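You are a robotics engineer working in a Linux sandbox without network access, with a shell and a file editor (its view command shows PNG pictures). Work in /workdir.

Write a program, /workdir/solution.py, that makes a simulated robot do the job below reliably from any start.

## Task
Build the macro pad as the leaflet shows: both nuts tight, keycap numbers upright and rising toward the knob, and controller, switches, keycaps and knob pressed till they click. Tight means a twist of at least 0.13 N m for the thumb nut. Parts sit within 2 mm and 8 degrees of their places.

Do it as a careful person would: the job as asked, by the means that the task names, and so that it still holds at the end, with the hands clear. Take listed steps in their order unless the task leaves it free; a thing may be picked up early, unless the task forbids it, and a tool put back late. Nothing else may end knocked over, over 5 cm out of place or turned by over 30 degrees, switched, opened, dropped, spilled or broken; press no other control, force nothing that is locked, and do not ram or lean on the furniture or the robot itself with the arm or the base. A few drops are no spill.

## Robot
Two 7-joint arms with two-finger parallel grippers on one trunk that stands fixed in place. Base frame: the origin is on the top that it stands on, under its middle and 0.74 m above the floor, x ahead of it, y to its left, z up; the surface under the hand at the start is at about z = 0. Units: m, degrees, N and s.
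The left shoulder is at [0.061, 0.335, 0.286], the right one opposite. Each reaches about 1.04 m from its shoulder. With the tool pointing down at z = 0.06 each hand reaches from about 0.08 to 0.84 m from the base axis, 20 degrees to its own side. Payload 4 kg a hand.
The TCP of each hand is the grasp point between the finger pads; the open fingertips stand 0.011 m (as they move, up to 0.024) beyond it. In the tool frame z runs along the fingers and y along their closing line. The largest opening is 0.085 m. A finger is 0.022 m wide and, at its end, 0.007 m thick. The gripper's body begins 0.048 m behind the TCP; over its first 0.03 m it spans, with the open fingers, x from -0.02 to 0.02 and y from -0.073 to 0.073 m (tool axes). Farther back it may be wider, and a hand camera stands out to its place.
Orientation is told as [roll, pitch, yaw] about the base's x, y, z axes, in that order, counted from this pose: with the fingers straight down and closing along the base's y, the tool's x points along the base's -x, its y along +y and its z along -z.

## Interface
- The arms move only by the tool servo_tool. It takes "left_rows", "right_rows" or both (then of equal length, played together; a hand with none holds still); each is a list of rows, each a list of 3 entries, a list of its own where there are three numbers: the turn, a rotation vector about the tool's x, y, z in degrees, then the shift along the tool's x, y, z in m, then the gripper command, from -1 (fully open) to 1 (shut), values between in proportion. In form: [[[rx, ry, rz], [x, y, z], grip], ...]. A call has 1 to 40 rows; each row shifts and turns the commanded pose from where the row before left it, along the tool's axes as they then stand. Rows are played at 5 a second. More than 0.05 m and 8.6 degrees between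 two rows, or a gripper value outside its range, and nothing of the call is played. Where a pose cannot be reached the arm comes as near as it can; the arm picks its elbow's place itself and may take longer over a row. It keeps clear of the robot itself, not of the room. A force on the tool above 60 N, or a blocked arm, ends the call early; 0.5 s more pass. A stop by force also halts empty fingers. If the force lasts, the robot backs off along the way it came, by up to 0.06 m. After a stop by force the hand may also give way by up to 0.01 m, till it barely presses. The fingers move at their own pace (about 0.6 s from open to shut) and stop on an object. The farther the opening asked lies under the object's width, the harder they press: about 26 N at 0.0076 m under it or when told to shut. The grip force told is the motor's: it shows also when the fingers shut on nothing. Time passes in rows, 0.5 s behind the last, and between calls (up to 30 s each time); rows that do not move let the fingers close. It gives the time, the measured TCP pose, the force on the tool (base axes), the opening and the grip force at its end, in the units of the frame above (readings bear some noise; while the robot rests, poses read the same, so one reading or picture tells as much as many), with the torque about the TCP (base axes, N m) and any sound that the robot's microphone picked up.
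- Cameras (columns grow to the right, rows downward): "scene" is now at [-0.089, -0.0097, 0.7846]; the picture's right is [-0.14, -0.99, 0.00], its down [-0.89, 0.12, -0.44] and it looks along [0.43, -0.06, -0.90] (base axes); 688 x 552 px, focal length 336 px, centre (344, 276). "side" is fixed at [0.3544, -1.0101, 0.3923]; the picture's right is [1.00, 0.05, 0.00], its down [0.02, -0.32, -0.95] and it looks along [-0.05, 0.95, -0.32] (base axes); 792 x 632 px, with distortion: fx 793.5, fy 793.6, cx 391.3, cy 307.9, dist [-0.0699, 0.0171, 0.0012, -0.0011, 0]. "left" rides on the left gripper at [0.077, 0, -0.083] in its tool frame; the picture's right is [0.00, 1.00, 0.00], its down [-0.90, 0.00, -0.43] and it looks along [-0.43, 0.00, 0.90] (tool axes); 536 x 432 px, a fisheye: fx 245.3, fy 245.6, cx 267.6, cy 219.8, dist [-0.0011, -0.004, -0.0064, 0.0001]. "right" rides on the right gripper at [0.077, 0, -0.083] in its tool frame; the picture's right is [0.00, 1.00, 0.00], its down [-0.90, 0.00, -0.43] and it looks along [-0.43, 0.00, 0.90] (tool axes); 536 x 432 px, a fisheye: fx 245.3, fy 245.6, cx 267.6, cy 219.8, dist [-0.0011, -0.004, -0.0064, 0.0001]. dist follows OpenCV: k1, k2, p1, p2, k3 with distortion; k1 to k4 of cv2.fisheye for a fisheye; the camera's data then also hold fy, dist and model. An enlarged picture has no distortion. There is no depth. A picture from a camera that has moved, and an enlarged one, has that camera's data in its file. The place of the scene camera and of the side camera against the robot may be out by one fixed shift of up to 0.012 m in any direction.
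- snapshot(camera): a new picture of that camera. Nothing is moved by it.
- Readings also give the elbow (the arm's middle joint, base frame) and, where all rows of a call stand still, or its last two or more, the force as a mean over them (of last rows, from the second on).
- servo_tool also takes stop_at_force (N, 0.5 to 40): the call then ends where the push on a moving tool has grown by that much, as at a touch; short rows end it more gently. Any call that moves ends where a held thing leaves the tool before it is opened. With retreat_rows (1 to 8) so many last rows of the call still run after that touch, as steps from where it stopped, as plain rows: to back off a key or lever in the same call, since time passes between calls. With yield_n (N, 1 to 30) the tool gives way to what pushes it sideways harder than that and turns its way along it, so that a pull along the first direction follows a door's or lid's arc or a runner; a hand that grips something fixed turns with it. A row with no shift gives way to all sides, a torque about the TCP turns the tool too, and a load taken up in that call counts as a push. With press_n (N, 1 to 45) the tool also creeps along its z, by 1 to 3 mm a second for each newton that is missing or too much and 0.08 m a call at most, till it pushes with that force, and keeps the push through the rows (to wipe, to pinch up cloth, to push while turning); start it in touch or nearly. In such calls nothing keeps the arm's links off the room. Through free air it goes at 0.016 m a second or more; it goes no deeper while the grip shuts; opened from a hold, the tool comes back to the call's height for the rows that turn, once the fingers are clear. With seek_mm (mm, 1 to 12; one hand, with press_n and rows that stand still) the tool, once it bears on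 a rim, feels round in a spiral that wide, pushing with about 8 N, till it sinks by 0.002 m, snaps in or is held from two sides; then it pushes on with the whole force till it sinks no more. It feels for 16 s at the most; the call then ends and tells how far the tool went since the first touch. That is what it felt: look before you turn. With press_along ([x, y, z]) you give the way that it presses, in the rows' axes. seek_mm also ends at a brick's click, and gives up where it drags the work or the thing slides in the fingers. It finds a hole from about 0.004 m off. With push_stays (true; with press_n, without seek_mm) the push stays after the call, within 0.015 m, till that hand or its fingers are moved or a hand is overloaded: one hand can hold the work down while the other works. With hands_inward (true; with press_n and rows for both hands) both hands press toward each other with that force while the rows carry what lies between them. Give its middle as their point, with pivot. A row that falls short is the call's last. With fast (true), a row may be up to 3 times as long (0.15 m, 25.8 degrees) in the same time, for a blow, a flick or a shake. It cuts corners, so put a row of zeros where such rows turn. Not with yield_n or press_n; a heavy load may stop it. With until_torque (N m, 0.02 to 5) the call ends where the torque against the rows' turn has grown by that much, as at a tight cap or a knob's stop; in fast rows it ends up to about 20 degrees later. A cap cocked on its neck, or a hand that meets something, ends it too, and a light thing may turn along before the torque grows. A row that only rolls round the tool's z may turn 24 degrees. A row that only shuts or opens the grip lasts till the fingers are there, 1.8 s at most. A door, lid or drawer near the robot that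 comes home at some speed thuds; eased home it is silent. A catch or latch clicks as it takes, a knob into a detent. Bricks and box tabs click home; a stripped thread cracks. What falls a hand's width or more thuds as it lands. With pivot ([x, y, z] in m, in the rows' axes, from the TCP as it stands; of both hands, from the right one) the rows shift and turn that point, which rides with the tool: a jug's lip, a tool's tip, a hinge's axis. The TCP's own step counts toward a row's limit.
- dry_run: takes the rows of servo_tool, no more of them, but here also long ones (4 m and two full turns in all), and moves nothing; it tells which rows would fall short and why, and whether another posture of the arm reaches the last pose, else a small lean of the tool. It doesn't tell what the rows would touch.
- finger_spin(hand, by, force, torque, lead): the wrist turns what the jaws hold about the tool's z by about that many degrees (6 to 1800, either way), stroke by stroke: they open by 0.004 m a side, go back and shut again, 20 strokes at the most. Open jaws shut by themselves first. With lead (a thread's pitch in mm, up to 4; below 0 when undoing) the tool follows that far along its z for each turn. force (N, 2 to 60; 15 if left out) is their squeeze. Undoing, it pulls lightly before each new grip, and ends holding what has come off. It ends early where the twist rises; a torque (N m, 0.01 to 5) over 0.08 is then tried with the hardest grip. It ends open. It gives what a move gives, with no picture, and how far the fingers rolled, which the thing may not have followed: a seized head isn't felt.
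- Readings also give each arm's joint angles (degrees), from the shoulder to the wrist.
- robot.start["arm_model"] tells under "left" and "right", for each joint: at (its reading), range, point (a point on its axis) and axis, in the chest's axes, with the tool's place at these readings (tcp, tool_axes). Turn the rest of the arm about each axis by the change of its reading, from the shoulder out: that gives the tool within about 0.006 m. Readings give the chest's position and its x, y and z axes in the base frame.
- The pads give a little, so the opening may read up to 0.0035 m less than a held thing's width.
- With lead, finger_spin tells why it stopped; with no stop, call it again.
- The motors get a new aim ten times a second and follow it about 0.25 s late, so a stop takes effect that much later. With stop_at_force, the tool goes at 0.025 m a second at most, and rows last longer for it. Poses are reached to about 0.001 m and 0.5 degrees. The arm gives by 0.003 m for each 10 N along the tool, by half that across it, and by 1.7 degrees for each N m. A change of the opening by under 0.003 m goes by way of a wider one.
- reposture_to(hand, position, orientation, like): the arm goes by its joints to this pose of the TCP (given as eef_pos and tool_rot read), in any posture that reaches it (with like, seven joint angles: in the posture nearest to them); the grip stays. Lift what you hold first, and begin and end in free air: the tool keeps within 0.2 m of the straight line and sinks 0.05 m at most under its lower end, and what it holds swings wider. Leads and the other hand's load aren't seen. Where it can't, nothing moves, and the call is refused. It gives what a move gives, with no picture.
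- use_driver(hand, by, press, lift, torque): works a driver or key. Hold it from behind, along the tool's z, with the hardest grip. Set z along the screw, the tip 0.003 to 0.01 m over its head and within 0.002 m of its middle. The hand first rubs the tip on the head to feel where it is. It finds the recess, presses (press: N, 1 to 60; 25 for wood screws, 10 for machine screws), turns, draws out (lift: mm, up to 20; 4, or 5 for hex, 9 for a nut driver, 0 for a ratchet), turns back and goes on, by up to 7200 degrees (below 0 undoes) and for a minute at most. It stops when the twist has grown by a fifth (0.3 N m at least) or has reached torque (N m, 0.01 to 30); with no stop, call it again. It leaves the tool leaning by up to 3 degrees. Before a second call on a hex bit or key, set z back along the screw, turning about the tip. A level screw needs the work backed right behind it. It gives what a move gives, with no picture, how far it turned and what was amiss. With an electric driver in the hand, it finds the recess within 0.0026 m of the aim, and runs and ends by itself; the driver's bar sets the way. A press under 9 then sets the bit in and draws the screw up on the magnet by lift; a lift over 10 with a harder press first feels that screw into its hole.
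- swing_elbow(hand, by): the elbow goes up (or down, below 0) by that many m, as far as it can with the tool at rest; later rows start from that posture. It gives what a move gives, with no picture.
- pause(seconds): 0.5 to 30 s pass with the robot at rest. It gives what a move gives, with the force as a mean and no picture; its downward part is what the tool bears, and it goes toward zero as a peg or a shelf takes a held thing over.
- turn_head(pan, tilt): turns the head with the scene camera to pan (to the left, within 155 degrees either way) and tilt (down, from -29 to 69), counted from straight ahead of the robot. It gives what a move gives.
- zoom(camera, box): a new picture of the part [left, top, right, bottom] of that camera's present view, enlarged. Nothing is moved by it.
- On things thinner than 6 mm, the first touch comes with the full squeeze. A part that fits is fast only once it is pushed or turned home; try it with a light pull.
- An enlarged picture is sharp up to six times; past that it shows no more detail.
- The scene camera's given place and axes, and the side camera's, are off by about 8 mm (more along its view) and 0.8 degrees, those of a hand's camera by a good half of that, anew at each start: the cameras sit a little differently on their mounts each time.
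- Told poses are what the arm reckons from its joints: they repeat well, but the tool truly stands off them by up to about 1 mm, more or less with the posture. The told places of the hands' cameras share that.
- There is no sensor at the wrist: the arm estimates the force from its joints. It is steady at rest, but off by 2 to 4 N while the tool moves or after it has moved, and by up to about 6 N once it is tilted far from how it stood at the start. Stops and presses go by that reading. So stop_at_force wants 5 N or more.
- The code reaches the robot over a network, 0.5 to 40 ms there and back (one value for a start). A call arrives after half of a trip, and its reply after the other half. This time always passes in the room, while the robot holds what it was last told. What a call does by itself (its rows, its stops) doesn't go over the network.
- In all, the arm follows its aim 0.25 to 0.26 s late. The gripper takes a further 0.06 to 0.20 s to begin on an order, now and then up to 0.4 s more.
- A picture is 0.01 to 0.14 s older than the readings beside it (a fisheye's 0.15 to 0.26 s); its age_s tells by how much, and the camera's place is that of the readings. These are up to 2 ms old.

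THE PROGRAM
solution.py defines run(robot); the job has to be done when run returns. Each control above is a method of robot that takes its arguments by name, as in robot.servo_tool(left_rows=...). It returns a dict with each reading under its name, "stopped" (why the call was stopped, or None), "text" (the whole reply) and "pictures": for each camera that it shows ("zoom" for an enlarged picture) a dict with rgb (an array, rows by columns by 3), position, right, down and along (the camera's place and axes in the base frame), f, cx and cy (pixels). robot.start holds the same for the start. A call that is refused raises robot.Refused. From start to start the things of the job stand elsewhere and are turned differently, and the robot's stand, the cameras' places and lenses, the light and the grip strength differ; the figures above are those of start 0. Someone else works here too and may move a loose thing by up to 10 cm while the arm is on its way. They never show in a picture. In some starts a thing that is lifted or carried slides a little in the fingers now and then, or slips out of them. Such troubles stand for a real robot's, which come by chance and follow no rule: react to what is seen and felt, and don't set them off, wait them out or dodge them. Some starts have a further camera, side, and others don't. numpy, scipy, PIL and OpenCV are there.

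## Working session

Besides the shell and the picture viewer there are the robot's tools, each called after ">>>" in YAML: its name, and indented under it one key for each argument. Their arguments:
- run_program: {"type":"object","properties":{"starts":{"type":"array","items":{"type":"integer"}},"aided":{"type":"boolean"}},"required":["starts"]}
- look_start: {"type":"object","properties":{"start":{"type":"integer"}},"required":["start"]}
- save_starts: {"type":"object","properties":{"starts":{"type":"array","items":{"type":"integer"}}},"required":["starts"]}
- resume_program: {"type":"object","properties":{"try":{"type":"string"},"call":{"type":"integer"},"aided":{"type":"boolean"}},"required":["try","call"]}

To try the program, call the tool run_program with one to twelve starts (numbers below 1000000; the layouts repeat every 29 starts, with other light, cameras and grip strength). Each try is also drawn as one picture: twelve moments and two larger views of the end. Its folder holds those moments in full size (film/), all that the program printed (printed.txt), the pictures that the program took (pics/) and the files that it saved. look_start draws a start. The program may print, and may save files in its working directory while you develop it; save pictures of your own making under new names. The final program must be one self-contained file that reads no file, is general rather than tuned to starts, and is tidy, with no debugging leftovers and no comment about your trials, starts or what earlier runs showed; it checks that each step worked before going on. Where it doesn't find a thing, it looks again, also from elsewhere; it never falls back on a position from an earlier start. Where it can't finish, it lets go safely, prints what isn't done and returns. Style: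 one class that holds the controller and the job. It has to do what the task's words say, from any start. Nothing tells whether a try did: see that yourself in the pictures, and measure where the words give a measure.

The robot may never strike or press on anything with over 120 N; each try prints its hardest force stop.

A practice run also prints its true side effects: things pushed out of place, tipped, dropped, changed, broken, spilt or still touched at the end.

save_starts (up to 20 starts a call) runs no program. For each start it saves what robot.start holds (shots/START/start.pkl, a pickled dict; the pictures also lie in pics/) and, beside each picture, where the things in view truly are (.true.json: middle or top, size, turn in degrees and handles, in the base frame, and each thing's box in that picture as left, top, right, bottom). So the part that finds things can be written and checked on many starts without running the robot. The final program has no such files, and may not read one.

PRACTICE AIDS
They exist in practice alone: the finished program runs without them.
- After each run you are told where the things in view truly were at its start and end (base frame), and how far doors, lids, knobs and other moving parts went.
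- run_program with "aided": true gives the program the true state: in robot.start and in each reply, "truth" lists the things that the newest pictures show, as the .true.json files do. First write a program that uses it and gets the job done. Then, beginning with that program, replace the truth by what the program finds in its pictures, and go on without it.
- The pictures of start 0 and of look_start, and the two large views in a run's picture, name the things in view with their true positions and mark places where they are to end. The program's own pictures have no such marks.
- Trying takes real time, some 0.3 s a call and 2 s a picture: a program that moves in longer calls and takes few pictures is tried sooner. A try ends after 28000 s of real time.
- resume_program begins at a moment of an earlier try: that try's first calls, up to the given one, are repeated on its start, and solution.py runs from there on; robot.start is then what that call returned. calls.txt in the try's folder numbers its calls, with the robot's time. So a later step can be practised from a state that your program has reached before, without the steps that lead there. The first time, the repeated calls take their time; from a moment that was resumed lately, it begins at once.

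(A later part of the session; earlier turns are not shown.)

```bash
cd /workdir && cat src/p4_arm.py src/p6a_robot.py
```

```text
# ---------------------------------------------------------------- the arms

HANDS = ("left", "right")
SIDE = {"left": 1, "right": -1}
UPPER_ARM, FOREARM, WRIST_TO_TCP = 0.4208, 0.3143, 0.3095
JOINT_SIGNS = {"left": np.array([-1, 1, 1, 1, 1, 1, 1]), "right": np.array([1, 1, -1, 1, -1, 1, -1])}
JOINT_LOW = np.array([-170, -120, -170, 14, -170, -112, -168])
JOINT_HIGH = np.array([170, 120, 170, 141, 170, 112, 168])
POINTING_DOWN = turn("y", 180)
FULL_OPENING = 0.085
PARKED = np.array([0, -5, 0, 50, 0, 105, 90.0])
CAMERA = frame(np.array([[0, -0.9026, -0.4304], [1, 0, 0], [0, -0.4304, 0.9026]]), [0.077, 0, -0.083])
TRAVEL_HEIGHT = 0.1
ARM_GIVE = 0.3 * MM  # along the tool, for each N
SEARCH_PLACES = [(0.15, 0.48), (0.15, 0.18), (0.4, 0.45), (0.4, 0.15), (0.0, 0.5), (0.0, 0.16), (0.6, 0.42),
                 (0.15, -0.48), (0.15, -0.18), (0.4, -0.45), (0.4, -0.15), (0.0, -0.5), (0.0, -0.16), (0.6, -0.42)]


def other_hand(hand):
    return HANDS[hand == "left"]


def shoulder(hand):
    return np.array([0.06, 0.33 * SIDE[hand], 0.2858])


def skeleton(hand, joints):
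    """Elbow, wrist and tool pose at these joint angles."""
    q = joints * JOINT_SIGNS[hand]
    elbow = shift(*shoulder(hand)) @ turn("z", q[0]) @ turn("y", q[1]) @ shift(z=UPPER_ARM)
    wrist = elbow @ turn("z", q[2]) @ turn("y", q[3]) @ shift(z=FOREARM)
    tool = wrist @ turn("z", q[4]) @ turn("y", q[5]) @ turn("z", q[6] + 180) @ shift(z=WRIST_TO_TCP)
    return elbow[:3, 3], wrist[:3, 3], tool


def ball_angles(axes, share):
    """Turns about z, y and z that give the axes: the way with the smaller turns, the last weighed by `share`."""
    first = np.degrees(np.arctan2(axes[1, 2], axes[0, 2]))
    second = np.degrees(np.arccos(np.clip(axes[2, 2], -1, 1)))
    third = np.degrees(np.arctan2(axes[2, 1], -axes[2, 0]))
    if (1 - share) * abs(first) + share * abs(third) > 90:
        return first - np.copysign(180, first), -second, third - np.copysign(180, third)
    return first, second, third


def posture(hand, tool, swivel):
    """Joint angles for the tool pose, with the elbow swung inward by `swivel` degrees; None if out of range."""
    span = tool[:3, 3] - WRIST_TO_TCP * tool[:3, 2] - shoulder(hand)
    length = np.linalg.norm(span)
    bend = (length ** 2 - UPPER_ARM ** 2 - FOREARM ** 2) / (2 * UPPER_ARM * FOREARM)
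    if abs(bend) >= 1:
        return None
    bend = np.degrees(np.arccos(bend))
    lift = np.degrees(np.arccos((length ** 2 + UPPER_ARM ** 2 - FOREARM ** 2) / (2 * length * UPPER_ARM)))
    upper = (turn("z", np.degrees(np.arctan2(span[1], span[0]))) @ turn("y", np.degrees(np.arccos(span[2] / length)))
             @ turn("z", swivel * SIDE[hand]) @ turn("y", -lift))
    rest = inverse(upper @ turn("y", bend)) @ tool @ turn("z", 180)
    joints = np.r_[ball_angles(upper, 0.5), bend, ball_angles(rest, 0.0)] * JOINT_SIGNS[hand]
    return joints if (joints > JOINT_LOW).all() and (joints < JOINT_HIGH).all() else None


def follow(hand, joints, step):
    """The joint angles after a small step of the tool, which the arm shares out with the least motion."""
    tool = skeleton(hand, joints)[2]
    slopes = np.array([difference(skeleton(hand, joints + change)[2], tool) for change in 0.1 * np.eye(7)]).T / 0.1
    return joints + np.linalg.pinv(slopes) @ step


def robot_solids():
    """The mast with its foot and bracket, and the arms' fixed columns."""
    return [solid(None, ring(49, sides=12), 0, 45), solid(None, ring(40, sides=12), 45, 300),
            block(0, 0.074, -0.021, 0.021, 0.117, 0.087),
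            solid(None, ring(25, (-20, 0), 8), 110, 850, ring(70, (-150, 0), 8))] + [
        solid(None, ring(48, shoulder(hand)[:2] / MM, 12), 0, 340) for hand in HANDS]


def hand_balls(opening):
    """Balls (x, y, z, radius) in the tool's frame that fill the hand; the first four are the fingertips."""
    tip, balls = finger_reach(opening), []
    for side in (-1, 1):
        balls[:0] = [(x, side * (opening / 2 + 0.005), tip - 0.008, 0.008) for x in (-0.005, 0.005)]
        balls += [(0, side * (opening / 2 + 0.014), -0.022, 0.016), (0, side * (0.043 + 0.1 * opening), -0.052, 0.021),
                  (0.045, side * 0.025, -0.17, 0.024)]
    return np.array(balls + [(0, 0, -0.06, 0.025), (0, 0, -0.105, 0.038), (0, 0, -0.145, 0.044), (0, 0, -0.195, 0.044),
                             (0, 0, -0.25, 0.044), (0.083, 0, -0.098, 0.018), (0.055, 0, -0.115, 0.012)])


def arm_balls(hand, joints):
    """Balls in the base frame that fill the arm from the shoulder to the wrist; the first three are by its column."""
    elbow, wrist, _ = skeleton(hand, joints)
    upper, lower = np.linspace(shoulder(hand), elbow, 6), np.linspace(elbow, wrist, 5)[1:]
    return np.vstack([np.c_[upper, np.full(6, 0.062)], np.c_[lower, np.full(4, 0.058)]])


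def parked_balls(hand):
    """Balls in the base frame that fill the parked arm with its hand."""
    balls = hand_balls(FULL_OPENING)
    return np.vstack([arm_balls(hand, PARKED), np.c_[apply(skeleton(hand, PARKED)[2], balls[:, :3]), balls[:, 3]]])


PARKED_BALLS = {hand: parked_balls(hand) for hand in HANDS}


def upright_tool(place, yaw, lean=0.0):
    """The tool pointing down at a place, its camera toward `yaw`; a lean above zero lifts the camera."""
    return shift(*place) @ turn("z", yaw + 180) @ POINTING_DOWN @ turn("y", lean)


def grasps(part, pose, for_seat):
    """Ways to grip the part where it lies: the tool's pose, the part's width, the lean and how well it is held."""
    floor = 0.0 if part.long else max(apply(pose, part.model.corners)[:, 2].min(), 0.0)
    across, deep = np.meshgrid([0] if part.long else np.arange(-8, 8.1, 2), np.arange(-12, 10.1, 0.4), indexing="ij")
    offsets = np.stack([across, np.zeros_like(across), deep], -1) * MM
    for (by, half_width, half_length), along in itertools.product(part.sides, range(-60, 61, 15) if part.long else [0]):
        face = pose @ turn("z", by) @ shift(y=along * MM)
        if abs(face[2, 0]) > (0.5 if part.long else 0.15) or abs(along) > half_length:
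            continue
        tip, length = finger_reach(2 * half_width * MM), min(half_length, 11) * MM
        centre = apply(face, [0, 0, part.band.mean()])
        band = apply(face, [(0, y, z) for y in np.linspace(-length, length, 7) for z in np.linspace(*part.band, 5)])
        if part.long:
            band = band - UP * abs(face[2, 0]) * half_width * MM
        for yaw in (heading(face) - 90, heading(face) + 90):
            level = upright_tool(centre, yaw)
            own = np.degrees(np.arctan2(-pose[:3, 2] @ level[:3, 0], -pose[:3, 2] @ level[:3, 2]))
            leans = [own + more for more in (0, 10, -10, 20, -20, 31, -31, 42, -42)] if for_seat else [0, 15, -15, 30, -25, 45, 55]
            for lean in [own] if part.long else [round(lean) for lean in leans if -36 <= lean <= 58]:
                start = upright_tool(centre, yaw, lean) @ shift(z=-tip)
                corners = apply(start, offsets[..., None, :] + [(-0.011, 0, tip), (0.011, 0, tip)])
                free = (corners[..., 2].min(-1) > floor + 0.7 * MM) & (deep < 6.1 + 4 * part.long)
                if for_seat:
                    free &= apply(inverse(pose), corners)[..., 2].min(-1) > part.lowest
                inside = apply(inverse(start), band) - offsets[..., None, :]
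                bite = np.minimum(0.011 - np.abs(inside[..., 0]), tip - inside[..., 2])
                holds = np.clip(bite / (3 * MM), 0, 1).mean(-1) * free
                for i, j in enumerate(np.argmax(holds + 0.001 * free * deep, axis=1)):
                    if holds[i, j] > 0.02:
                        yield Record(tool=start @ shift(*offsets[i, j]), width=2 * half_width * MM, lean=lean,
                                     kind=(by, yaw, lean, along),  #dev
                                     hold=holds[i, j], offset=abs(across[i, j]) + abs(along) / 4, slant=lean - own)


def turns_left(pose, seat):
    """By how many degrees a nut can surely still be turned, but at least a short stroke."""
    return max((pose[2, 3] - seat[2, 3] - 0.4 * MM) / PITCH * 360, 57)


def crowding(part, pose, tool, opening, view):
    """The share of the fingers' room that the view shows taken up by something other than the part."""
    tip = finger_reach(opening)
    points = apply(tool, [(x, side * (opening / 2 + y * MM), tip - z * MM) for side in (-1, 1)
                          for x in np.linspace(-0.012, 0.012, 7) for y, z in ((0, 0), (4, 0), (8, 0), (15, 8))])
    back = inverse(pose)
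    points = points[~hidden(part.model, apply(back, points + 2 * (points - view.pose[:3, 3]) * 0.2),
                            apply(back, view.pose[:3, 3]))]
    if not len(points):
        return 0.0
    pixels = project(view, points)[None]
    tints, sharp = sample(view.tint, pixels)[0], sample(view.sharpness, pixels)[0] > 0.06
    coloured = (unlike(tints, "wood") > 0.55) & (unlike(tints, "brown") > 0.5)
    wooden = (sharp | (unlike(tints, "wood") > 0.55)) * (0.4 if apply(tool, (0, 0, tip))[2] > 0.007 else 1.0)
    return float(np.maximum(coloured, wooden).sum() / 56)


class MacroPadBuilder:
    """Controls the robot and does the job."""

    def __init__(self, robot):
        self.robot, self.reading, self.kit = robot, robot.start, make_kit()
        self.aim = {hand: self.tool(hand) for hand in HANDS}
        self.opening = dict.fromkeys(HANDS, FULL_OPENING)
        self.lenses = {hand: robot.start["pictures"][hand] for hand in HANDS}
        self.mount = {hand: np.eye(4) for hand in HANDS}
        self.held = dict.fromkeys(HANDS)
        self.at_rest, self.clicked = True, False
        self.furniture = [block(-1, 2, 0.4, 2, 2), block(0.68, 2, -2, 2, 2), block(0.45, 2, -2, 2, 0.2)]
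        self.scene_error = np.eye(4)
        self.room = self.pad = self.assembly = None
        self.fitted, self.surveys, self.visited, self.failed_grasps = [], [], [], []
        self.update_room()

    # ------------------------------------------------------------ readings and plain moves

    def call(self, control, **arguments):
        reply = getattr(self.robot, control)(**arguments)
        dev.called(self, control, arguments, reply)  #dev
        if "left_eef_pos" in reply:
            self.reading = reply
        sounds = "".join(line for line in reply["text"].splitlines() if line.startswith("heard:"))
        self.clicked = (self.clicked or "snap" in sounds or "click" in sounds) and "pop" not in sounds
        return reply

    def tool(self, hand):
        axes = Rotation.from_euler("xyz", self.reading[f"{hand}_tool_rot"], degrees=True).as_matrix()
        return frame(axes, self.reading[f"{hand}_eef_pos"]) @ POINTING_DOWN

    def joints(self, hand):
        return np.array(self.reading[f"{hand}_joint angles"])

    def width(self, hand):
        return self.reading[f"{hand}_width"]

    def glide(self, hand, goal, speed=0.12, **options):
        """Moves the tool along a straight line; tells why it stopped early, if it did."""
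        start, grip = self.aim[hand], 1 - 2 * self.opening[hand] / FULL_OPENING
        step = difference(goal, start)
        count = int(np.clip(np.ceil(max(np.linalg.norm(step[:3]) * 5 / speed, angle(goal, start) / 7)), 1, 40))
        rows = []
        for i in range(count):
            back = moved(start, step * i / count)[:3, :3].T / count
            rows.append([np.degrees(back @ step[3:]).tolist(), (back @ step[:3]).tolist(), float(grip)])
        stopped = self.call("servo_tool", **{f"{hand}_rows": rows}, **options)["stopped"]
        self.aim[hand], self.at_rest = self.tool(hand) if stopped else goal, False
        return stopped

    def nudge(self, hand, goal):
        """Moves the tool until its readings, which friction keeps a little off the aim, agree with the goal."""
        self.glide(hand, goal, 0.05)
        for _ in range(3):
            error = difference(goal, self.tool(hand))
            if np.linalg.norm(error[:2]) < 0.45 * MM and abs(error[2]) < MM and np.linalg.norm(error[3:]) < 0.007:
                break
            self.glide(hand, moved(goal, 0.7 * error))
            self.aim[hand] = goal

    def roll(self, hand, degrees, advance=0.0):
        """Turns the tool about its own axis, clockwise as it looks, and moves it that far along the axis."""
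        count, grip = int(abs(degrees) / 17) + 1, 1 - 2 * self.opening[hand] / FULL_OPENING
        rows = [[[0, 0, float(degrees / count)], [0, 0, float(advance / count)], float(grip)]] * count
        stopped = self.call("servo_tool", **{f"{hand}_rows": rows})["stopped"]
        self.aim[hand] = self.tool(hand) if stopped else self.aim[hand] @ turn("z", degrees) @ shift(z=advance)
        self.at_rest = False
        return stopped

    def set_opening(self, hand, opening):
        self.opening[hand] = min(opening, FULL_OPENING)
        self.glide(hand, self.aim[hand])

    def swing(self, hand, joints, goal=None):
        """Moves the arm by its joints to a posture, by halves where the robot refuses; tells whether it got there."""
        goal = skeleton(hand, joints)[2] if goal is None else goal
        turned = Rotation.from_matrix((goal @ POINTING_DOWN)[:3, :3]).as_euler("xyz", degrees=True)
        try:
            stopped = self.call("reposture_to", hand=hand, position=goal[:3, 3].tolist(), orientation=turned.tolist(),
                                like=joints.tolist())["stopped"]
        except self.robot.Refused:
            start = self.joints(hand)
            dev.note("refused", np.round(start), np.round(joints))  #dev
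            return (np.abs(joints - start).max() > 16 and self.swing(hand, (start + joints) / 2)
                    and self.swing(hand, joints, goal))
        self.aim[hand], self.at_rest = self.tool(hand) if stopped else goal, False
        return not stopped

    # ------------------------------------------------------------ keeping clear of things

    def update_room(self):
        self.room = edge_model(robot_solids() + placed(self.furniture, self.scene_error), 1000)

    def clearance(self, hand, joints, tool, opening, load=None):
        """The least gap between the arm, with what it holds, and the room or the other, parked arm."""
        balls = hand_balls(opening)
        balls[:, :3] = apply(tool, balls[:, :3])
        body = balls[4:]
        least = np.min(body[2:, 2] - body[2:, 3]) - 0.012
        balls = np.vstack([balls, arm_balls(hand, joints)[3:]])
        if load is not None:
            corners = apply(tool @ load.pose, load.part.model.corners[:8])
            balls = np.vstack([balls, np.c_[corners, np.zeros(8)]])
        other = PARKED_BALLS[other_hand(hand)]
        apart = np.linalg.norm(balls[:, None, :3] - other[:, :3], axis=2) - other[:, 3]
        return min(least, np.min(np.minimum(gaps(self.room, balls[:, :3]), apart.min(1)) - balls[:, 3]))

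    def column(self, hand, bottom, opening, rise, load=None):
        """A way down to a tool pose: from travelling height along the tool, and the last `rise` straight down."""
        near = raised(bottom, rise)
        top = near @ shift(z=max(TRAVEL_HEIGHT - near[2, 3], 0) / near[2, 2])
        best = None
        for swivel in (0, 15, -15, 30, -30, 50):
            poses = (bottom, near, top) if rise else (top,)
            ways = [posture(hand, pose, swivel) for pose in poses]
            if any(way is None for way in ways) or np.ptp(ways, axis=0).max() > 40:
                continue
            gap = min(self.clearance(hand, way, pose, opening, load) for way, pose in zip(ways, poses))
            strain = np.max(np.maximum(JOINT_LOW + 10 - ways, ways - (JOINT_HIGH - 10)), initial=0) / 10
            cost = (0.006 * abs(swivel) + 40 * max(0.02 - gap, 0) + 0.4 * strain + 0.02 * max(22 - abs(ways[0][5]), 0))
            if gap > 0.002 and (best is None or cost < best.cost):
                best = Record(hand=hand, bottom=bottom, near=near, top=top, joints=ways[-1], cost=cost, gap=gap)
            if best is not None and best.cost < 0.1:
                break
        return best

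    def room_for(self, hand, joints):
        """The arm's clearance in a posture, and the height of its fingertips or of what they hold."""
        tool, load = skeleton(hand, joints)[2], self.held[hand]
        ends = [(0, 0, 0.024)] if load is None else apply(load.pose, load.part.model.corners[:8])
        return np.array([self.clearance(hand, joints, tool, self.width(hand), load), apply(tool, ends)[:, 2].min()])

    def path_is_clear(self, hand, start, end):
        """Whether the straight way between two postures is roomy; near its ends it may be as tight as these."""
        length = np.abs(end - start).max()
        first, last = self.room_for(hand, start) - 0.003, self.room_for(hand, end) - 0.003
        for share in sorted(np.linspace(0, 1, int(length / 5) + 3)[1:-1], key=lambda share: abs(share - 0.5)):
            needed = np.min([(0.015, 0.065), first + 0.0003 * length * share, last + 0.0003 * length * (1 - share)], 0)
            if (self.room_for(hand, start + (end - start) * share) < needed).any():
                return False
        return True

    def free_postures(self, hand, start, end, seed):
        """Postures well clear of everything: some near the way between two others, some with the arm drawn in."""
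        chance = np.random.default_rng(seed)
        for i in range(120):
            via = start + (end - start) * np.clip(chance.uniform(-0.2, 1.2), 0, 1)
            via += chance.normal(0, [15, 12, 6, 15, 8, 12, 30]) * (0.3 + i / 100) + [0, -8, 0, 0, 0, 4, 0]
            if i % 2:
                via[1:5] = chance.uniform(-10, 45), via[2] * chance.uniform(), chance.uniform(55, 125), via[4] / 2
                via[5] = chance.normal(175, 12) - via[1] - via[3]
            via = np.clip(via, JOINT_LOW, JOINT_HIGH)
            if (self.room_for(hand, via) > (0.022, 0.08)).all():
                yield via

    def route(self, hand, end, attempt):
        """The postures at which to stop on a short way to another; None if no way is found."""
        start = self.joints(hand)
        if not attempt and self.path_is_clear(hand, start, end):
            return []
        postures = np.array([start, end, *self.free_postures(hand, start, end, attempt)])
        steps = np.abs(postures[:, None] - postures)
        lengths, clear = steps.max(2) + 0.2 * steps.sum(2) + 25, set()
        lengths[0, 1] = np.inf
        for _ in range(500):
            before, path = dijkstra(lengths, indices=0, return_predecessors=True)[1], [1]
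            if before[1] < 0:
                break
            while path[0]:
                path.insert(0, before[path[0]])
            for leg in zip(path, path[1:]):
                if leg not in clear and not self.path_is_clear(hand, *postures[list(leg)]):
                    lengths[leg] = np.inf
                    break
                clear.add(leg)
            else:
                return postures[path[1:-1]]
        return None

    def travel(self, hand, goal, joints):
        """Takes the arm through free air to a posture, by a detour where the direct way is not clear."""
        if np.abs(joints - self.joints(hand)).max() < 8 and distance(goal, self.aim[hand]) < 0.06:
            return self.glide(hand, goal) is None
        for attempt in range(3):
            route = self.route(hand, joints, attempt)
            dev.note("via", *np.round(route)) if route is not None and len(route) else None  #dev
            if route is not None and all(self.swing(hand, via) for via in route) and self.swing(hand, joints, goal):
                return True
        dev.note("no path", np.round(self.joints(hand)), np.round(joints))  #dev
        return False

    def is_parked(self, hand):
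        return np.abs(self.joints(hand) - PARKED)[:6].max() < 12

    def park(self, hand):
        for _ in range(3):
            if self.is_parked(hand) or self.travel(hand, skeleton(hand, PARKED)[2], PARKED):
                return
            self.glide(hand, self.aim[hand] @ shift(z=-0.05))
        raise RuntimeError(f"the {hand} arm finds no way to its parking place")

    def enter(self, column):
        """Goes to the top of a column, with the other arm out of the way."""
        self.park(other_hand(column.hand))
        return self.travel(column.hand, column.top, column.joints)

    def leave(self, hand, rise=0.025):
        """Goes straight up, and on along the tool to travelling height."""
        near = raised(self.aim[hand], rise)
        top = near @ shift(z=max(TRAVEL_HEIGHT - near[2, 3], 0) / near[2, 2])
        if tilt(near) < 175:
            self.glide(hand, near, 0.08)
        self.glide(hand, top)

    def effort(self, column):
        """What it costs to get to a column and work there."""
        return column.cost + 0.002 * np.abs(column.joints - self.joints(column.hand)).max()
```

```bash
cd /workdir && cat src/p6b_look.py src/p6c_carry.py
```

```text
    # ------------------------------------------------------------ looking

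    def look(self, hand, point, zoom):
        """An enlarged picture from the hand's camera, centred on a point."""
        if not self.at_rest:
            self.call("pause", seconds=0.5)
            self.at_rest = True
        tool, lens = self.tool(hand), self.lenses[hand]
        x, y, z = apply(inverse(tool @ CAMERA @ self.mount[hand]), point)
        size = np.array(lens["rgb"].shape[1::-1])
        half = size / 2 / zoom
        middle = (lens["cx"], lens["cy"]) + lens["f"] * np.arctan2(np.hypot(x, y), z) * unit(np.array([x, y]))
        middle = np.clip(middle, half, size - half)
        box = np.round(np.r_[middle - half, middle + half]).astype(int).tolist()
        picture = self.call("zoom", camera=hand, box=box)["pictures"]["zoom"]
        view = make_view(picture, camera_pose(picture) @ self.mount[hand])
        view.covers = [(fingers_shape(self.width(hand)), tool)]
        return view

    def calibrate(self, hand):
        """Finds where the hand's camera truly sits, from how it sees the finger pads."""
        self.set_opening(hand, 0.028)
        for _ in range(3):
            self.mount[hand] = np.eye(4)
            view = self.look(hand, apply(self.tool(hand), [0, 0, 0.004]), 3.2)
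            view.covers, view.pose = [], inverse(self.tool(hand)) @ view.pose
            pads = pads_shape(self.width(hand))
            offsets = itertools.product(np.arange(-9, 9.1, 1), np.arange(-9, 9.1, 1), (-8, 0, 8))
            starts = [shift(*CAMERA[:3, :3] @ offset * MM) for offset in offsets]
            starts.sort(key=lambda start: -match(pads, start, [view], 5, 120))
            poses = [fit(pads, start, [view], (4, 4, 4, 0.4, 0.4, 0.4), (6, 4, 2, 1.3)) for start in starts[:25]]
            pose = max(poses, key=lambda pose: match(pads, pose, [view]))
            dev.show(f"pads_{hand}", view, [(pads, pose)], match(pads, pose, [view]), difference(pose, np.eye(4))[:3] / MM)  #dev
            if match(pads, pose, [view]) > 0.6:
                self.mount[hand] = inverse(view.pose) @ inverse(pose) @ view.pose
                return
            self.glide(hand, self.aim[hand] @ turn("z", -20))
        raise RuntimeError(f"the {hand} camera does not make out the fingers")

    def survey(self):
        """Looks over the table with the head's camera; the first time, it also measures the room."""
        for hand in HANDS:
            self.park(hand)
        self.call("turn_head", pan=0, tilt=66)
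        self.call("pause", seconds=0.5)
        whole = add_tints(make_view(self.call("snapshot", camera="scene")["pictures"]["scene"]))
        if not self.surveys:
            self.furniture = measure_room(whole)
            self.update_room()
        self.surveys, self.visited = [whole], []
        for x, y in itertools.product((0.14, 0.46), (-0.42, 0, 0.42)):
            corners = project(whole, [(x + a * 0.18, y + b * 0.24, 0) for a in (-1, 1) for b in (-1, 1)])
            box = np.clip(np.r_[corners.min(0), corners.max(0)], 0, np.tile(whole.size, 2)).round().astype(int)
            picture = self.call("zoom", camera="scene", box=box.tolist())["pictures"]["zoom"]
            self.surveys.append(add_tints(make_view(picture)))
        for view in self.surveys:
            view.pose = self.scene_error @ view.pose

    def in_plain_sight(self, place, view):
        """Whether neither the robot nor the furniture stands between a place and the camera."""
        ray = np.linspace(place, view.pose[:3, 3], 60)[:40]
        return place[0] > -0.08 and gaps(self.room, ray).min() > 0.004

    def sightings(self, part, views, least):
        """Spots in the views where the part may lie, the likeliest first."""
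        known = [apply(self.pad @ seat, other.middle) for other, seat in self.fitted if not other.long]
        known += [place for name, place in self.visited if name in (part.name, None)]
        found = []
        for view in views:
            found += [spot for spot in spots(part, view) if spot.score > least and self.in_plain_sight(spot.place, view)]
        result = []
        for spot in sorted(found, key=lambda spot: -spot.score):
            if part.long or all(np.linalg.norm((spot.place - place)[:2]) > 0.017 for place in known):
                known.append(spot.place)
                result.append(spot)
        return result

    def hover(self, place, height, hands):
        """Brings a camera over a place, at about that height, and tells whose it is."""
        options = []
        for hand, yaw, lean, off in itertools.product(hands, range(0, 360, 30), (0, 20, -20), (10, 35)):
            tool = upright_tool((0, 0, 0), yaw, lean)
            sight = apply(tool @ turn("y", -off), UP)
            tool = shift(*(place - sight * height - apply(tool, CAMERA[:3, 3]))) @ tool
            column = self.column(hand, tool, self.width(hand), 0, self.held[hand])
            if column is not None:
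                cost = self.effort(column) + 0.01 * (abs(lean) + abs(off - lean - 10)) + 1.5 * hands.index(hand)
                options.append((cost, column))
        for _, column in sorted(options, key=lambda option: option[0])[:3]:
            if self.enter(column):
                return column.hand
        return None

    def hands_for(self, *places):
        """Both hands, first the one that reaches the places more easily."""
        def trouble(hand):
            spans = [np.linalg.norm((place - shoulder(hand))[:2]) for place in places]
            return sum(max(0.27 - span, 0) + 2 * max(span - 0.68, 0) + 0.02 * span for span in spans) \
                + 0.01 * self.is_parked(hand)
        return sorted(HANDS, key=trouble)

    def inspect(self, part, place, hands):
        """Looks for the part at a place, and round it; gives its pose and the wide view, or None."""
        hand = self.hover(place, 0.33 if part.long else 0.2, hands)
        if hand is None:
            return None
        wide = add_tints(self.look(hand, place, 2))
        self.surveys.append(wide)
        options = self.sightings(part, [wide], 0.25)
        options.sort(key=lambda spot: 4 * np.linalg.norm(spot.place - place) - spot.score)
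        for spot in options[:3]:
            if np.linalg.norm(spot.place - place) > 0.14:
                continue
            close = wide if part.long else self.look(hand, spot.place, 6)
            found = recognise(part, spot, wide, close)
            dev.show(part.name, close, [(part.model, found.pose)], found.edges, found.colours, spot.score, dev.pp(found.pose))  #dev
            rivals = [colour_fit(cap, found.pose, found.patch, 1).share for cap in self.kit.caps if part.legend]
            dev.note("rivals", rivals) if rivals else None  #dev
            if found.edges > part.clear and found.colours >= max([0.25, *rivals]):
                found.view, found.hand, found.read = wide, hand, False
                if part.legend and tilt(found.pose) < 45:
                    found.pose, lead = read_legend(found.pose, close)
                    dev.note("legend", lead, dev.pp(found.pose))  #dev
                    found.read = lead > 0.1
                return found
            self.visited.append((part.name, spot.place))
        return None

    def find(self, part, near=None, seat=None):
        """Finds the part: near where it last was, where the pictures show its colour, then from place to place."""
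        def try_at(place):
            found = self.inspect(part, place, self.hands_for(place, place if seat is None else seat[:3, 3]))
            self.visited += [] if found else [(part.name, place)]
            return found

        def try_sightings(views, least, most):
            for _ in range(most):
                options = self.sightings(part, views, least)
                if part.long:
                    tried = [place for name, place in self.visited if name == part.name]
                    options = [spot for spot in options
                               if all(np.linalg.norm(spot.place - place) > 0.03 for place in tried)]
                if not options:
                    return None
                found = try_at(options[0].place)
                if found:
                    return found
            return None

        found = near is not None and try_at(np.r_[near[:2], 0.01])
        found = found or try_sightings(self.surveys[:1] if part.long else self.surveys[1:7], 0.35, 3)
        if not found:
            self.survey()
            found = try_sightings(self.surveys[:1] if part.long else self.surveys[1:7], 0.35, 3)
        for x, y in () if found else SEARCH_PLACES:
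            place = np.array([x, y, 0.01])
            hand = self.hover(place, 0.34, self.hands_for(place))
            found = hand and try_sightings([add_tints(self.look(hand, place, 2))], 0.28, 2)
            if found:
                break
        if not found:
            raise RuntimeError(f"the {part.name} is nowhere to be seen")
        return found

    # ------------------------------------------------------------ planning

    def known_column(self, memo, hand, bottom, opening, rise, load=None):
        """As `column`, but tool poses that differ by only a few mm share one answer."""
        key = (hand, load is None, *np.round(bottom[:3, :3].ravel() * 30), *np.round(bottom[:3, 3] * 3))
        if key not in memo:
            memo[key] = self.column(hand, bottom, opening, rise, load)
        return memo[key]

    def seating(self, hand, load, seat, memo=None, after=None):
        """The best way to bring a held part to its seat: the column, the part's turn, and where to let go."""
        part, best = load.part, None
        fingers = fingers_shape(load.width + 4 * MM).points
        fingers = fingers[fingers[:, 2] > -0.005]
        for by in [0] if part.legend else np.arange(0, 360, part.likeness):
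            tool = seat @ turn("z", by) @ inverse(load.pose)
            if tilt(tool) < (177 if part is self.kit.nut else 130):
                continue
            arguments = hand, self.pad @ tool, load.width, part.entry + 0.009, load
            column = self.column(*arguments) if memo is None else self.known_column(memo, *arguments)
            if column is None:
                continue
            cost = column.cost + 0.002 * np.abs(column.joints - (self.joints(hand) if after is None else after)).max()
            if best is not None and cost >= best.cost:
                continue
            for height in np.arange(max(part.slack[0], 0), part.slack[1] + 0.1 * MM, 0.5 * MM):
                gap = gaps(self.assembly, apply(raised(tool, height), fingers)).min()
                if gap > 0.3 * MM:
                    beside = gaps(self.assembly, apply(raised(tool, height + 1.5 * MM), fingers)).min()
                    cost += 0.3 * max(1.5 - beside / MM, 0)
                    if best is None or cost < best.cost:
                        best = Record(column=column, target=seat @ turn("z", by), height=height, cost=cost)
                    break
        return best

    def plan_grasp(self, part, found, seat):
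        """The best grip on a part; with a seat, one from which it can be set in without being put down."""
        options = list(grasps(part, found.pose, seat is not None))
        if part is self.kit.nut and seat is not None:
            options = [grasp for grasp in options if abs(grasp.lean) < 2 and grasp.offset < 1]
        if not options:
            return None
        firmest = max(grasp.hold for grasp in options)
        for grasp in options:
            grasp.opening = grasp.width + (0.014 if part.long else 0.009)
            grasp.cost = (2 * (1 - grasp.hold / firmest) * (not part.long) + 0.03 * grasp.offset + 0.02 * max(-grasp.lean, 0)
                          + 0.005 * abs(grasp.lean) + 4 * crowding(part, found.pose, grasp.tool, grasp.opening, found.view))
            if seat is not None:
                grasp.cost += 0.02 * abs(grasp.slant) + 0.02 * max(-grasp.slant, 0)
            else:
                grasp.cost += 0.03 * self.righted(part, inverse(grasp.tool) @ found.pose)[0][0]
            grasp.cost += 1.5 * sum(distance(grasp.tool, tool) < 0.02 and abs(grasp.tool[:3, 1] @ tool[:3, 1]) > 0.9
                                    and (part.long or angle(grasp.tool, tool) < 12) for tool in self.failed_grasps)
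        memo, best = {}, None
        for grasp in sorted(options, key=lambda grasp: grasp.cost):
            if best is not None and grasp.cost + 0.1 > best.cost:
                break
            load = Record(part=part, pose=inverse(grasp.tool) @ found.pose, width=grasp.width, clear=found.edges)
            for hand in HANDS:
                column = self.known_column(memo, hand, grasp.tool, grasp.opening, 0.025)
                if column is None:
                    continue
                cost = grasp.cost + self.effort(column) + 0.4 * (hand != found.hand)
                if best is not None and cost >= best.cost:
                    continue
                way = Record(cost=0) if seat is None else self.seating(hand, load, seat, memo, column.joints)
                if way is not None and (best is None or cost + way.cost < best.cost):
                    exact = self.column(hand, grasp.tool, grasp.opening, 0.025)
                    best = Record(grasp=grasp, column=exact, load=load, cost=cost + way.cost) if exact else best
        return best

    def righted(self, part, grip):
        """The tool's leans for putting a held part down, with how far from lying well it then is; the best first."""
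        calm = 31.3 if part is self.kit.switch else 0
        return sorted((abs(tilt(upright_tool((0, 0, 0), 0, lean) @ grip) - calm) + 0.02 * abs(lean), lean)
                      for lean in range(-36, 59, 2))

    # ------------------------------------------------------------ picking up and putting down

    def holds(self, hand):
        """Whether the fingers, by their opening, still hold their part."""
        if self.held[hand] and self.width(hand) < 0.55 * self.held[hand].width:
            self.held[hand] = None
        return self.held[hand] is not None

    def look_at_held(self, hand):
        load = self.held[hand]
        pose, part = self.tool(hand) @ load.pose, load.part
        if part.long:
            return [self.look(hand, apply(self.tool(hand), (x, 0, 0.02)), 3) for x in (0.085, 0)]
        return [self.look(hand, apply(pose, part.middle), 6)]

    def measure_held(self, hand, views=None):
        """Measures the held part anew, for it may have slid or swung between the pads; tells whether it could."""
        if not self.holds(hand):
            return False
        load, views = self.held[hand], views or self.look_at_held(hand)
        part, tool = load.part, self.tool(hand)
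        leeway = (5, 1, 4, 4, 6, 1) if part.long else (3, 0.6, 3, 5, 10, 2)
        pivot = shift(*apply(load.pose, [0, 0, part.band.mean()]))
        rocked = [turn("x", by) @ inverse(pivot) @ load.pose for by in {0, part.taper, -part.taper}]
        near = np.multiply(leeway, (0.4, 1, 0.2, 0.5, 0.4, 1))
        if self.fitted and tool[2, 3] < 0.07:
            for view in views:
                view.covers = [view.covers[0], (self.assembly, self.pad)]
        best = max((fit(part.model, tool @ pivot @ pose, views, near, (12, 8, 5, 3, 2, 1.3), tool[:3, :3])
                    for pose in rocked), key=lambda pose: support(part.model, pose, views))
        if match(part.model, best, views) < max(0.55, 0.85 * load.clear):
            slides, swings = (range(-24, 25, 4), range(-33, 34, 3)) if part.long else (range(-8, 9, 2), range(-48, 49, 12))
            starts = [tool @ shift(x * MM, 0, z * MM) @ pivot @ turn("y", by) @ pose
                      for x, by, z, pose in itertools.product(slides, swings, (-3, 0, 3, 6), rocked)]
            other = search(part.model, starts, views, leeway, 4, tool[:3, :3])
            if support(part.model, other, views) > 1.15 * max(support(part.model, best, views), 5):
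                best = other
        clear = match(part.model, best, views)
        change = difference(inverse(tool) @ best, load.pose)  #dev
        dev.show("held", views[0], [(part.model, best)], clear, change[:3] / MM, np.degrees(change[3:]), self.width(hand))  #dev
        if clear > 0.85 * part.clear:
            load.pose, load.clear = inverse(tool) @ best, clear
        return clear > 0.85 * part.clear

    def look_again(self, hand, part, found):
        """The part's pose as seen from just above it; None if it is no longer there."""
        view = self.look(hand, apply(found.pose, part.middle), 2.2 if part.long else 6)
        if part.long:
            pose = fit(part.model, found.pose, [view], (3, 3, 3, 2, 2, 2))
        else:
            starts = [shift(*np.multiply(step, 2 * MM)) @ found.pose
                      for step in itertools.product(range(-2, 3), range(-2, 3), range(-1, 2))]
            pose = search(part.model, starts, [view], (2, 2, 1, 1, 1, 3), 4)
        dev.show("close", view, [(part.model, pose)], match(part.model, pose, [view]), dev.pp(pose))  #dev
        return pose if match(part.model, pose, [view]) > 0.85 * part.clear else None

    def pick_up(self, part, found, plan):
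        """Takes a second, close look at the part, grips it and lifts it; tells whether it is in the hand."""
        grasp, column, load = plan.grasp, plan.column, plan.load
        hand = column.hand
        dev.note("grasp", hand, grasp.kind, grasp.offset, grasp.hold, grasp.cost, plan.cost, column.gap, np.round(column.joints))  #dev
        if not self.enter(column):
            self.failed_grasps.append(grasp.tool)
            return False
        self.opening[hand] = grasp.opening
        self.glide(hand, column.near, 0.08)
        pose = self.look_again(hand, part, found)
        if pose is None:
            self.leave(hand, 0)
            return False
        centre = apply(inverse(found.pose), apply(grasp.tool, [0, 0, finger_reach(grasp.width)]))
        turned = np.degrees(difference(pose, found.pose)[5])
        goal = shift(*apply(pose, centre)) @ turn("z", turned) @ shift(*-apply(found.pose, centre)) @ grasp.tool
        on_table = apply(pose, [0, 0, part.band[1]])[2] < 4 * MM or part.long and tilt(pose) > 3
        self.nudge(hand, raised(goal, 0.012))
        stopped = self.glide(hand, raised(goal, -4 * MM * on_table), 0.012, stop_at_force=6)
        short = self.tool(hand)[2, 3] - goal[2, 3]
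        dev.note("down", stopped, difference(self.tool(hand), goal)[:3] / MM, self.reading[f"{hand}_wrist_force"])  #dev
        if stopped and short > max(part.band[1] - part.lowest - 1.5 * MM, 2 * MM):
            self.failed_grasps.append(grasp.tool)
            self.leave(hand)
            return False
        self.set_opening(hand, 0)
        load.pose = inverse(self.tool(hand)) @ pose
        load.pose[1, 3] -= apply(load.pose, [0, 0, part.band.mean()])[1]
        self.held[hand] = load
        dev.note("shut", self.width(hand), self.reading[f"{hand}_grasp_force"], self.reading[f"{hand}_wrist_force"])  #dev
        self.glide(hand, raised(self.aim[hand], 0.012), 0.04)
        self.leave(hand, 0.013)
        self.measure_held(hand)
        if not self.holds(hand):
            self.failed_grasps.append(grasp.tool)
        return self.holds(hand)

    def let_go(self, hand):
        if self.held[hand]:
            self.set_opening(hand, self.width(hand) + 6 * MM)
            self.held[hand] = None

    def put_down(self, hand):
        """Lays the held part on a free stretch of the table, as upright as can be; tells where."""
        load = self.held[hand]
        part = load.part
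        plan = ground_plan(self.surveys[0], 0, 4 * MM)
        bare = np.uint8((unlike(plan.tint, "wood") < 0.5) & plan.shown)
        room = cv2.distanceTransform(bare, cv2.DIST_L2, 3) * 4 * MM
        corner, outline = plan.places[0, 0, :2], apply(load.pose, part.model.points[::7])
        places = plan.places[::5, ::5][room[::5, ::5] > 0.025]
        merit = np.linalg.norm(places - (0.33, 0, 0), axis=1) - 3 * np.minimum(room[::5, ::5][room[::5, ::5] > 0.025], 0.06)
        failures = 0
        for (_, lean), place in itertools.product(self.righted(part, load.pose)[:30:6], places[np.argsort(merit)][:150]):
            columns = []
            for yaw in range(0, 360, 30):
                tool = upright_tool(place, yaw, lean)
                tips = [(x, 0, finger_reach(load.width)) for x in (-0.011, 0.011)]
                tool = raised(tool, 0.3 * MM - apply(tool, np.vstack([apply(load.pose, part.model.corners), tips]))[:, 2].min())
                cells = np.clip(((apply(tool, outline)[:, :2] - corner) / (4 * MM)).astype(int), 0, np.array(room.shape) - 1)
                if room[tuple(cells.T)].min() > 0.012:
                    columns.append(self.column(hand, tool, load.width + 0.01, 0.025, load))
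            columns = sorted((column for column in columns if column), key=self.effort)
            if columns and self.enter(columns[0]):
                self.glide(hand, columns[0].near, 0.08)
                self.glide(hand, raised(columns[0].bottom, -1 * MM), 0.015, stop_at_force=6)
                self.let_go(hand)
                self.leave(hand)
                return place
            failures += bool(columns)
            if failures > 5:
                break
        raise RuntimeError(f"there is no free place to put the {part.name} down")
```

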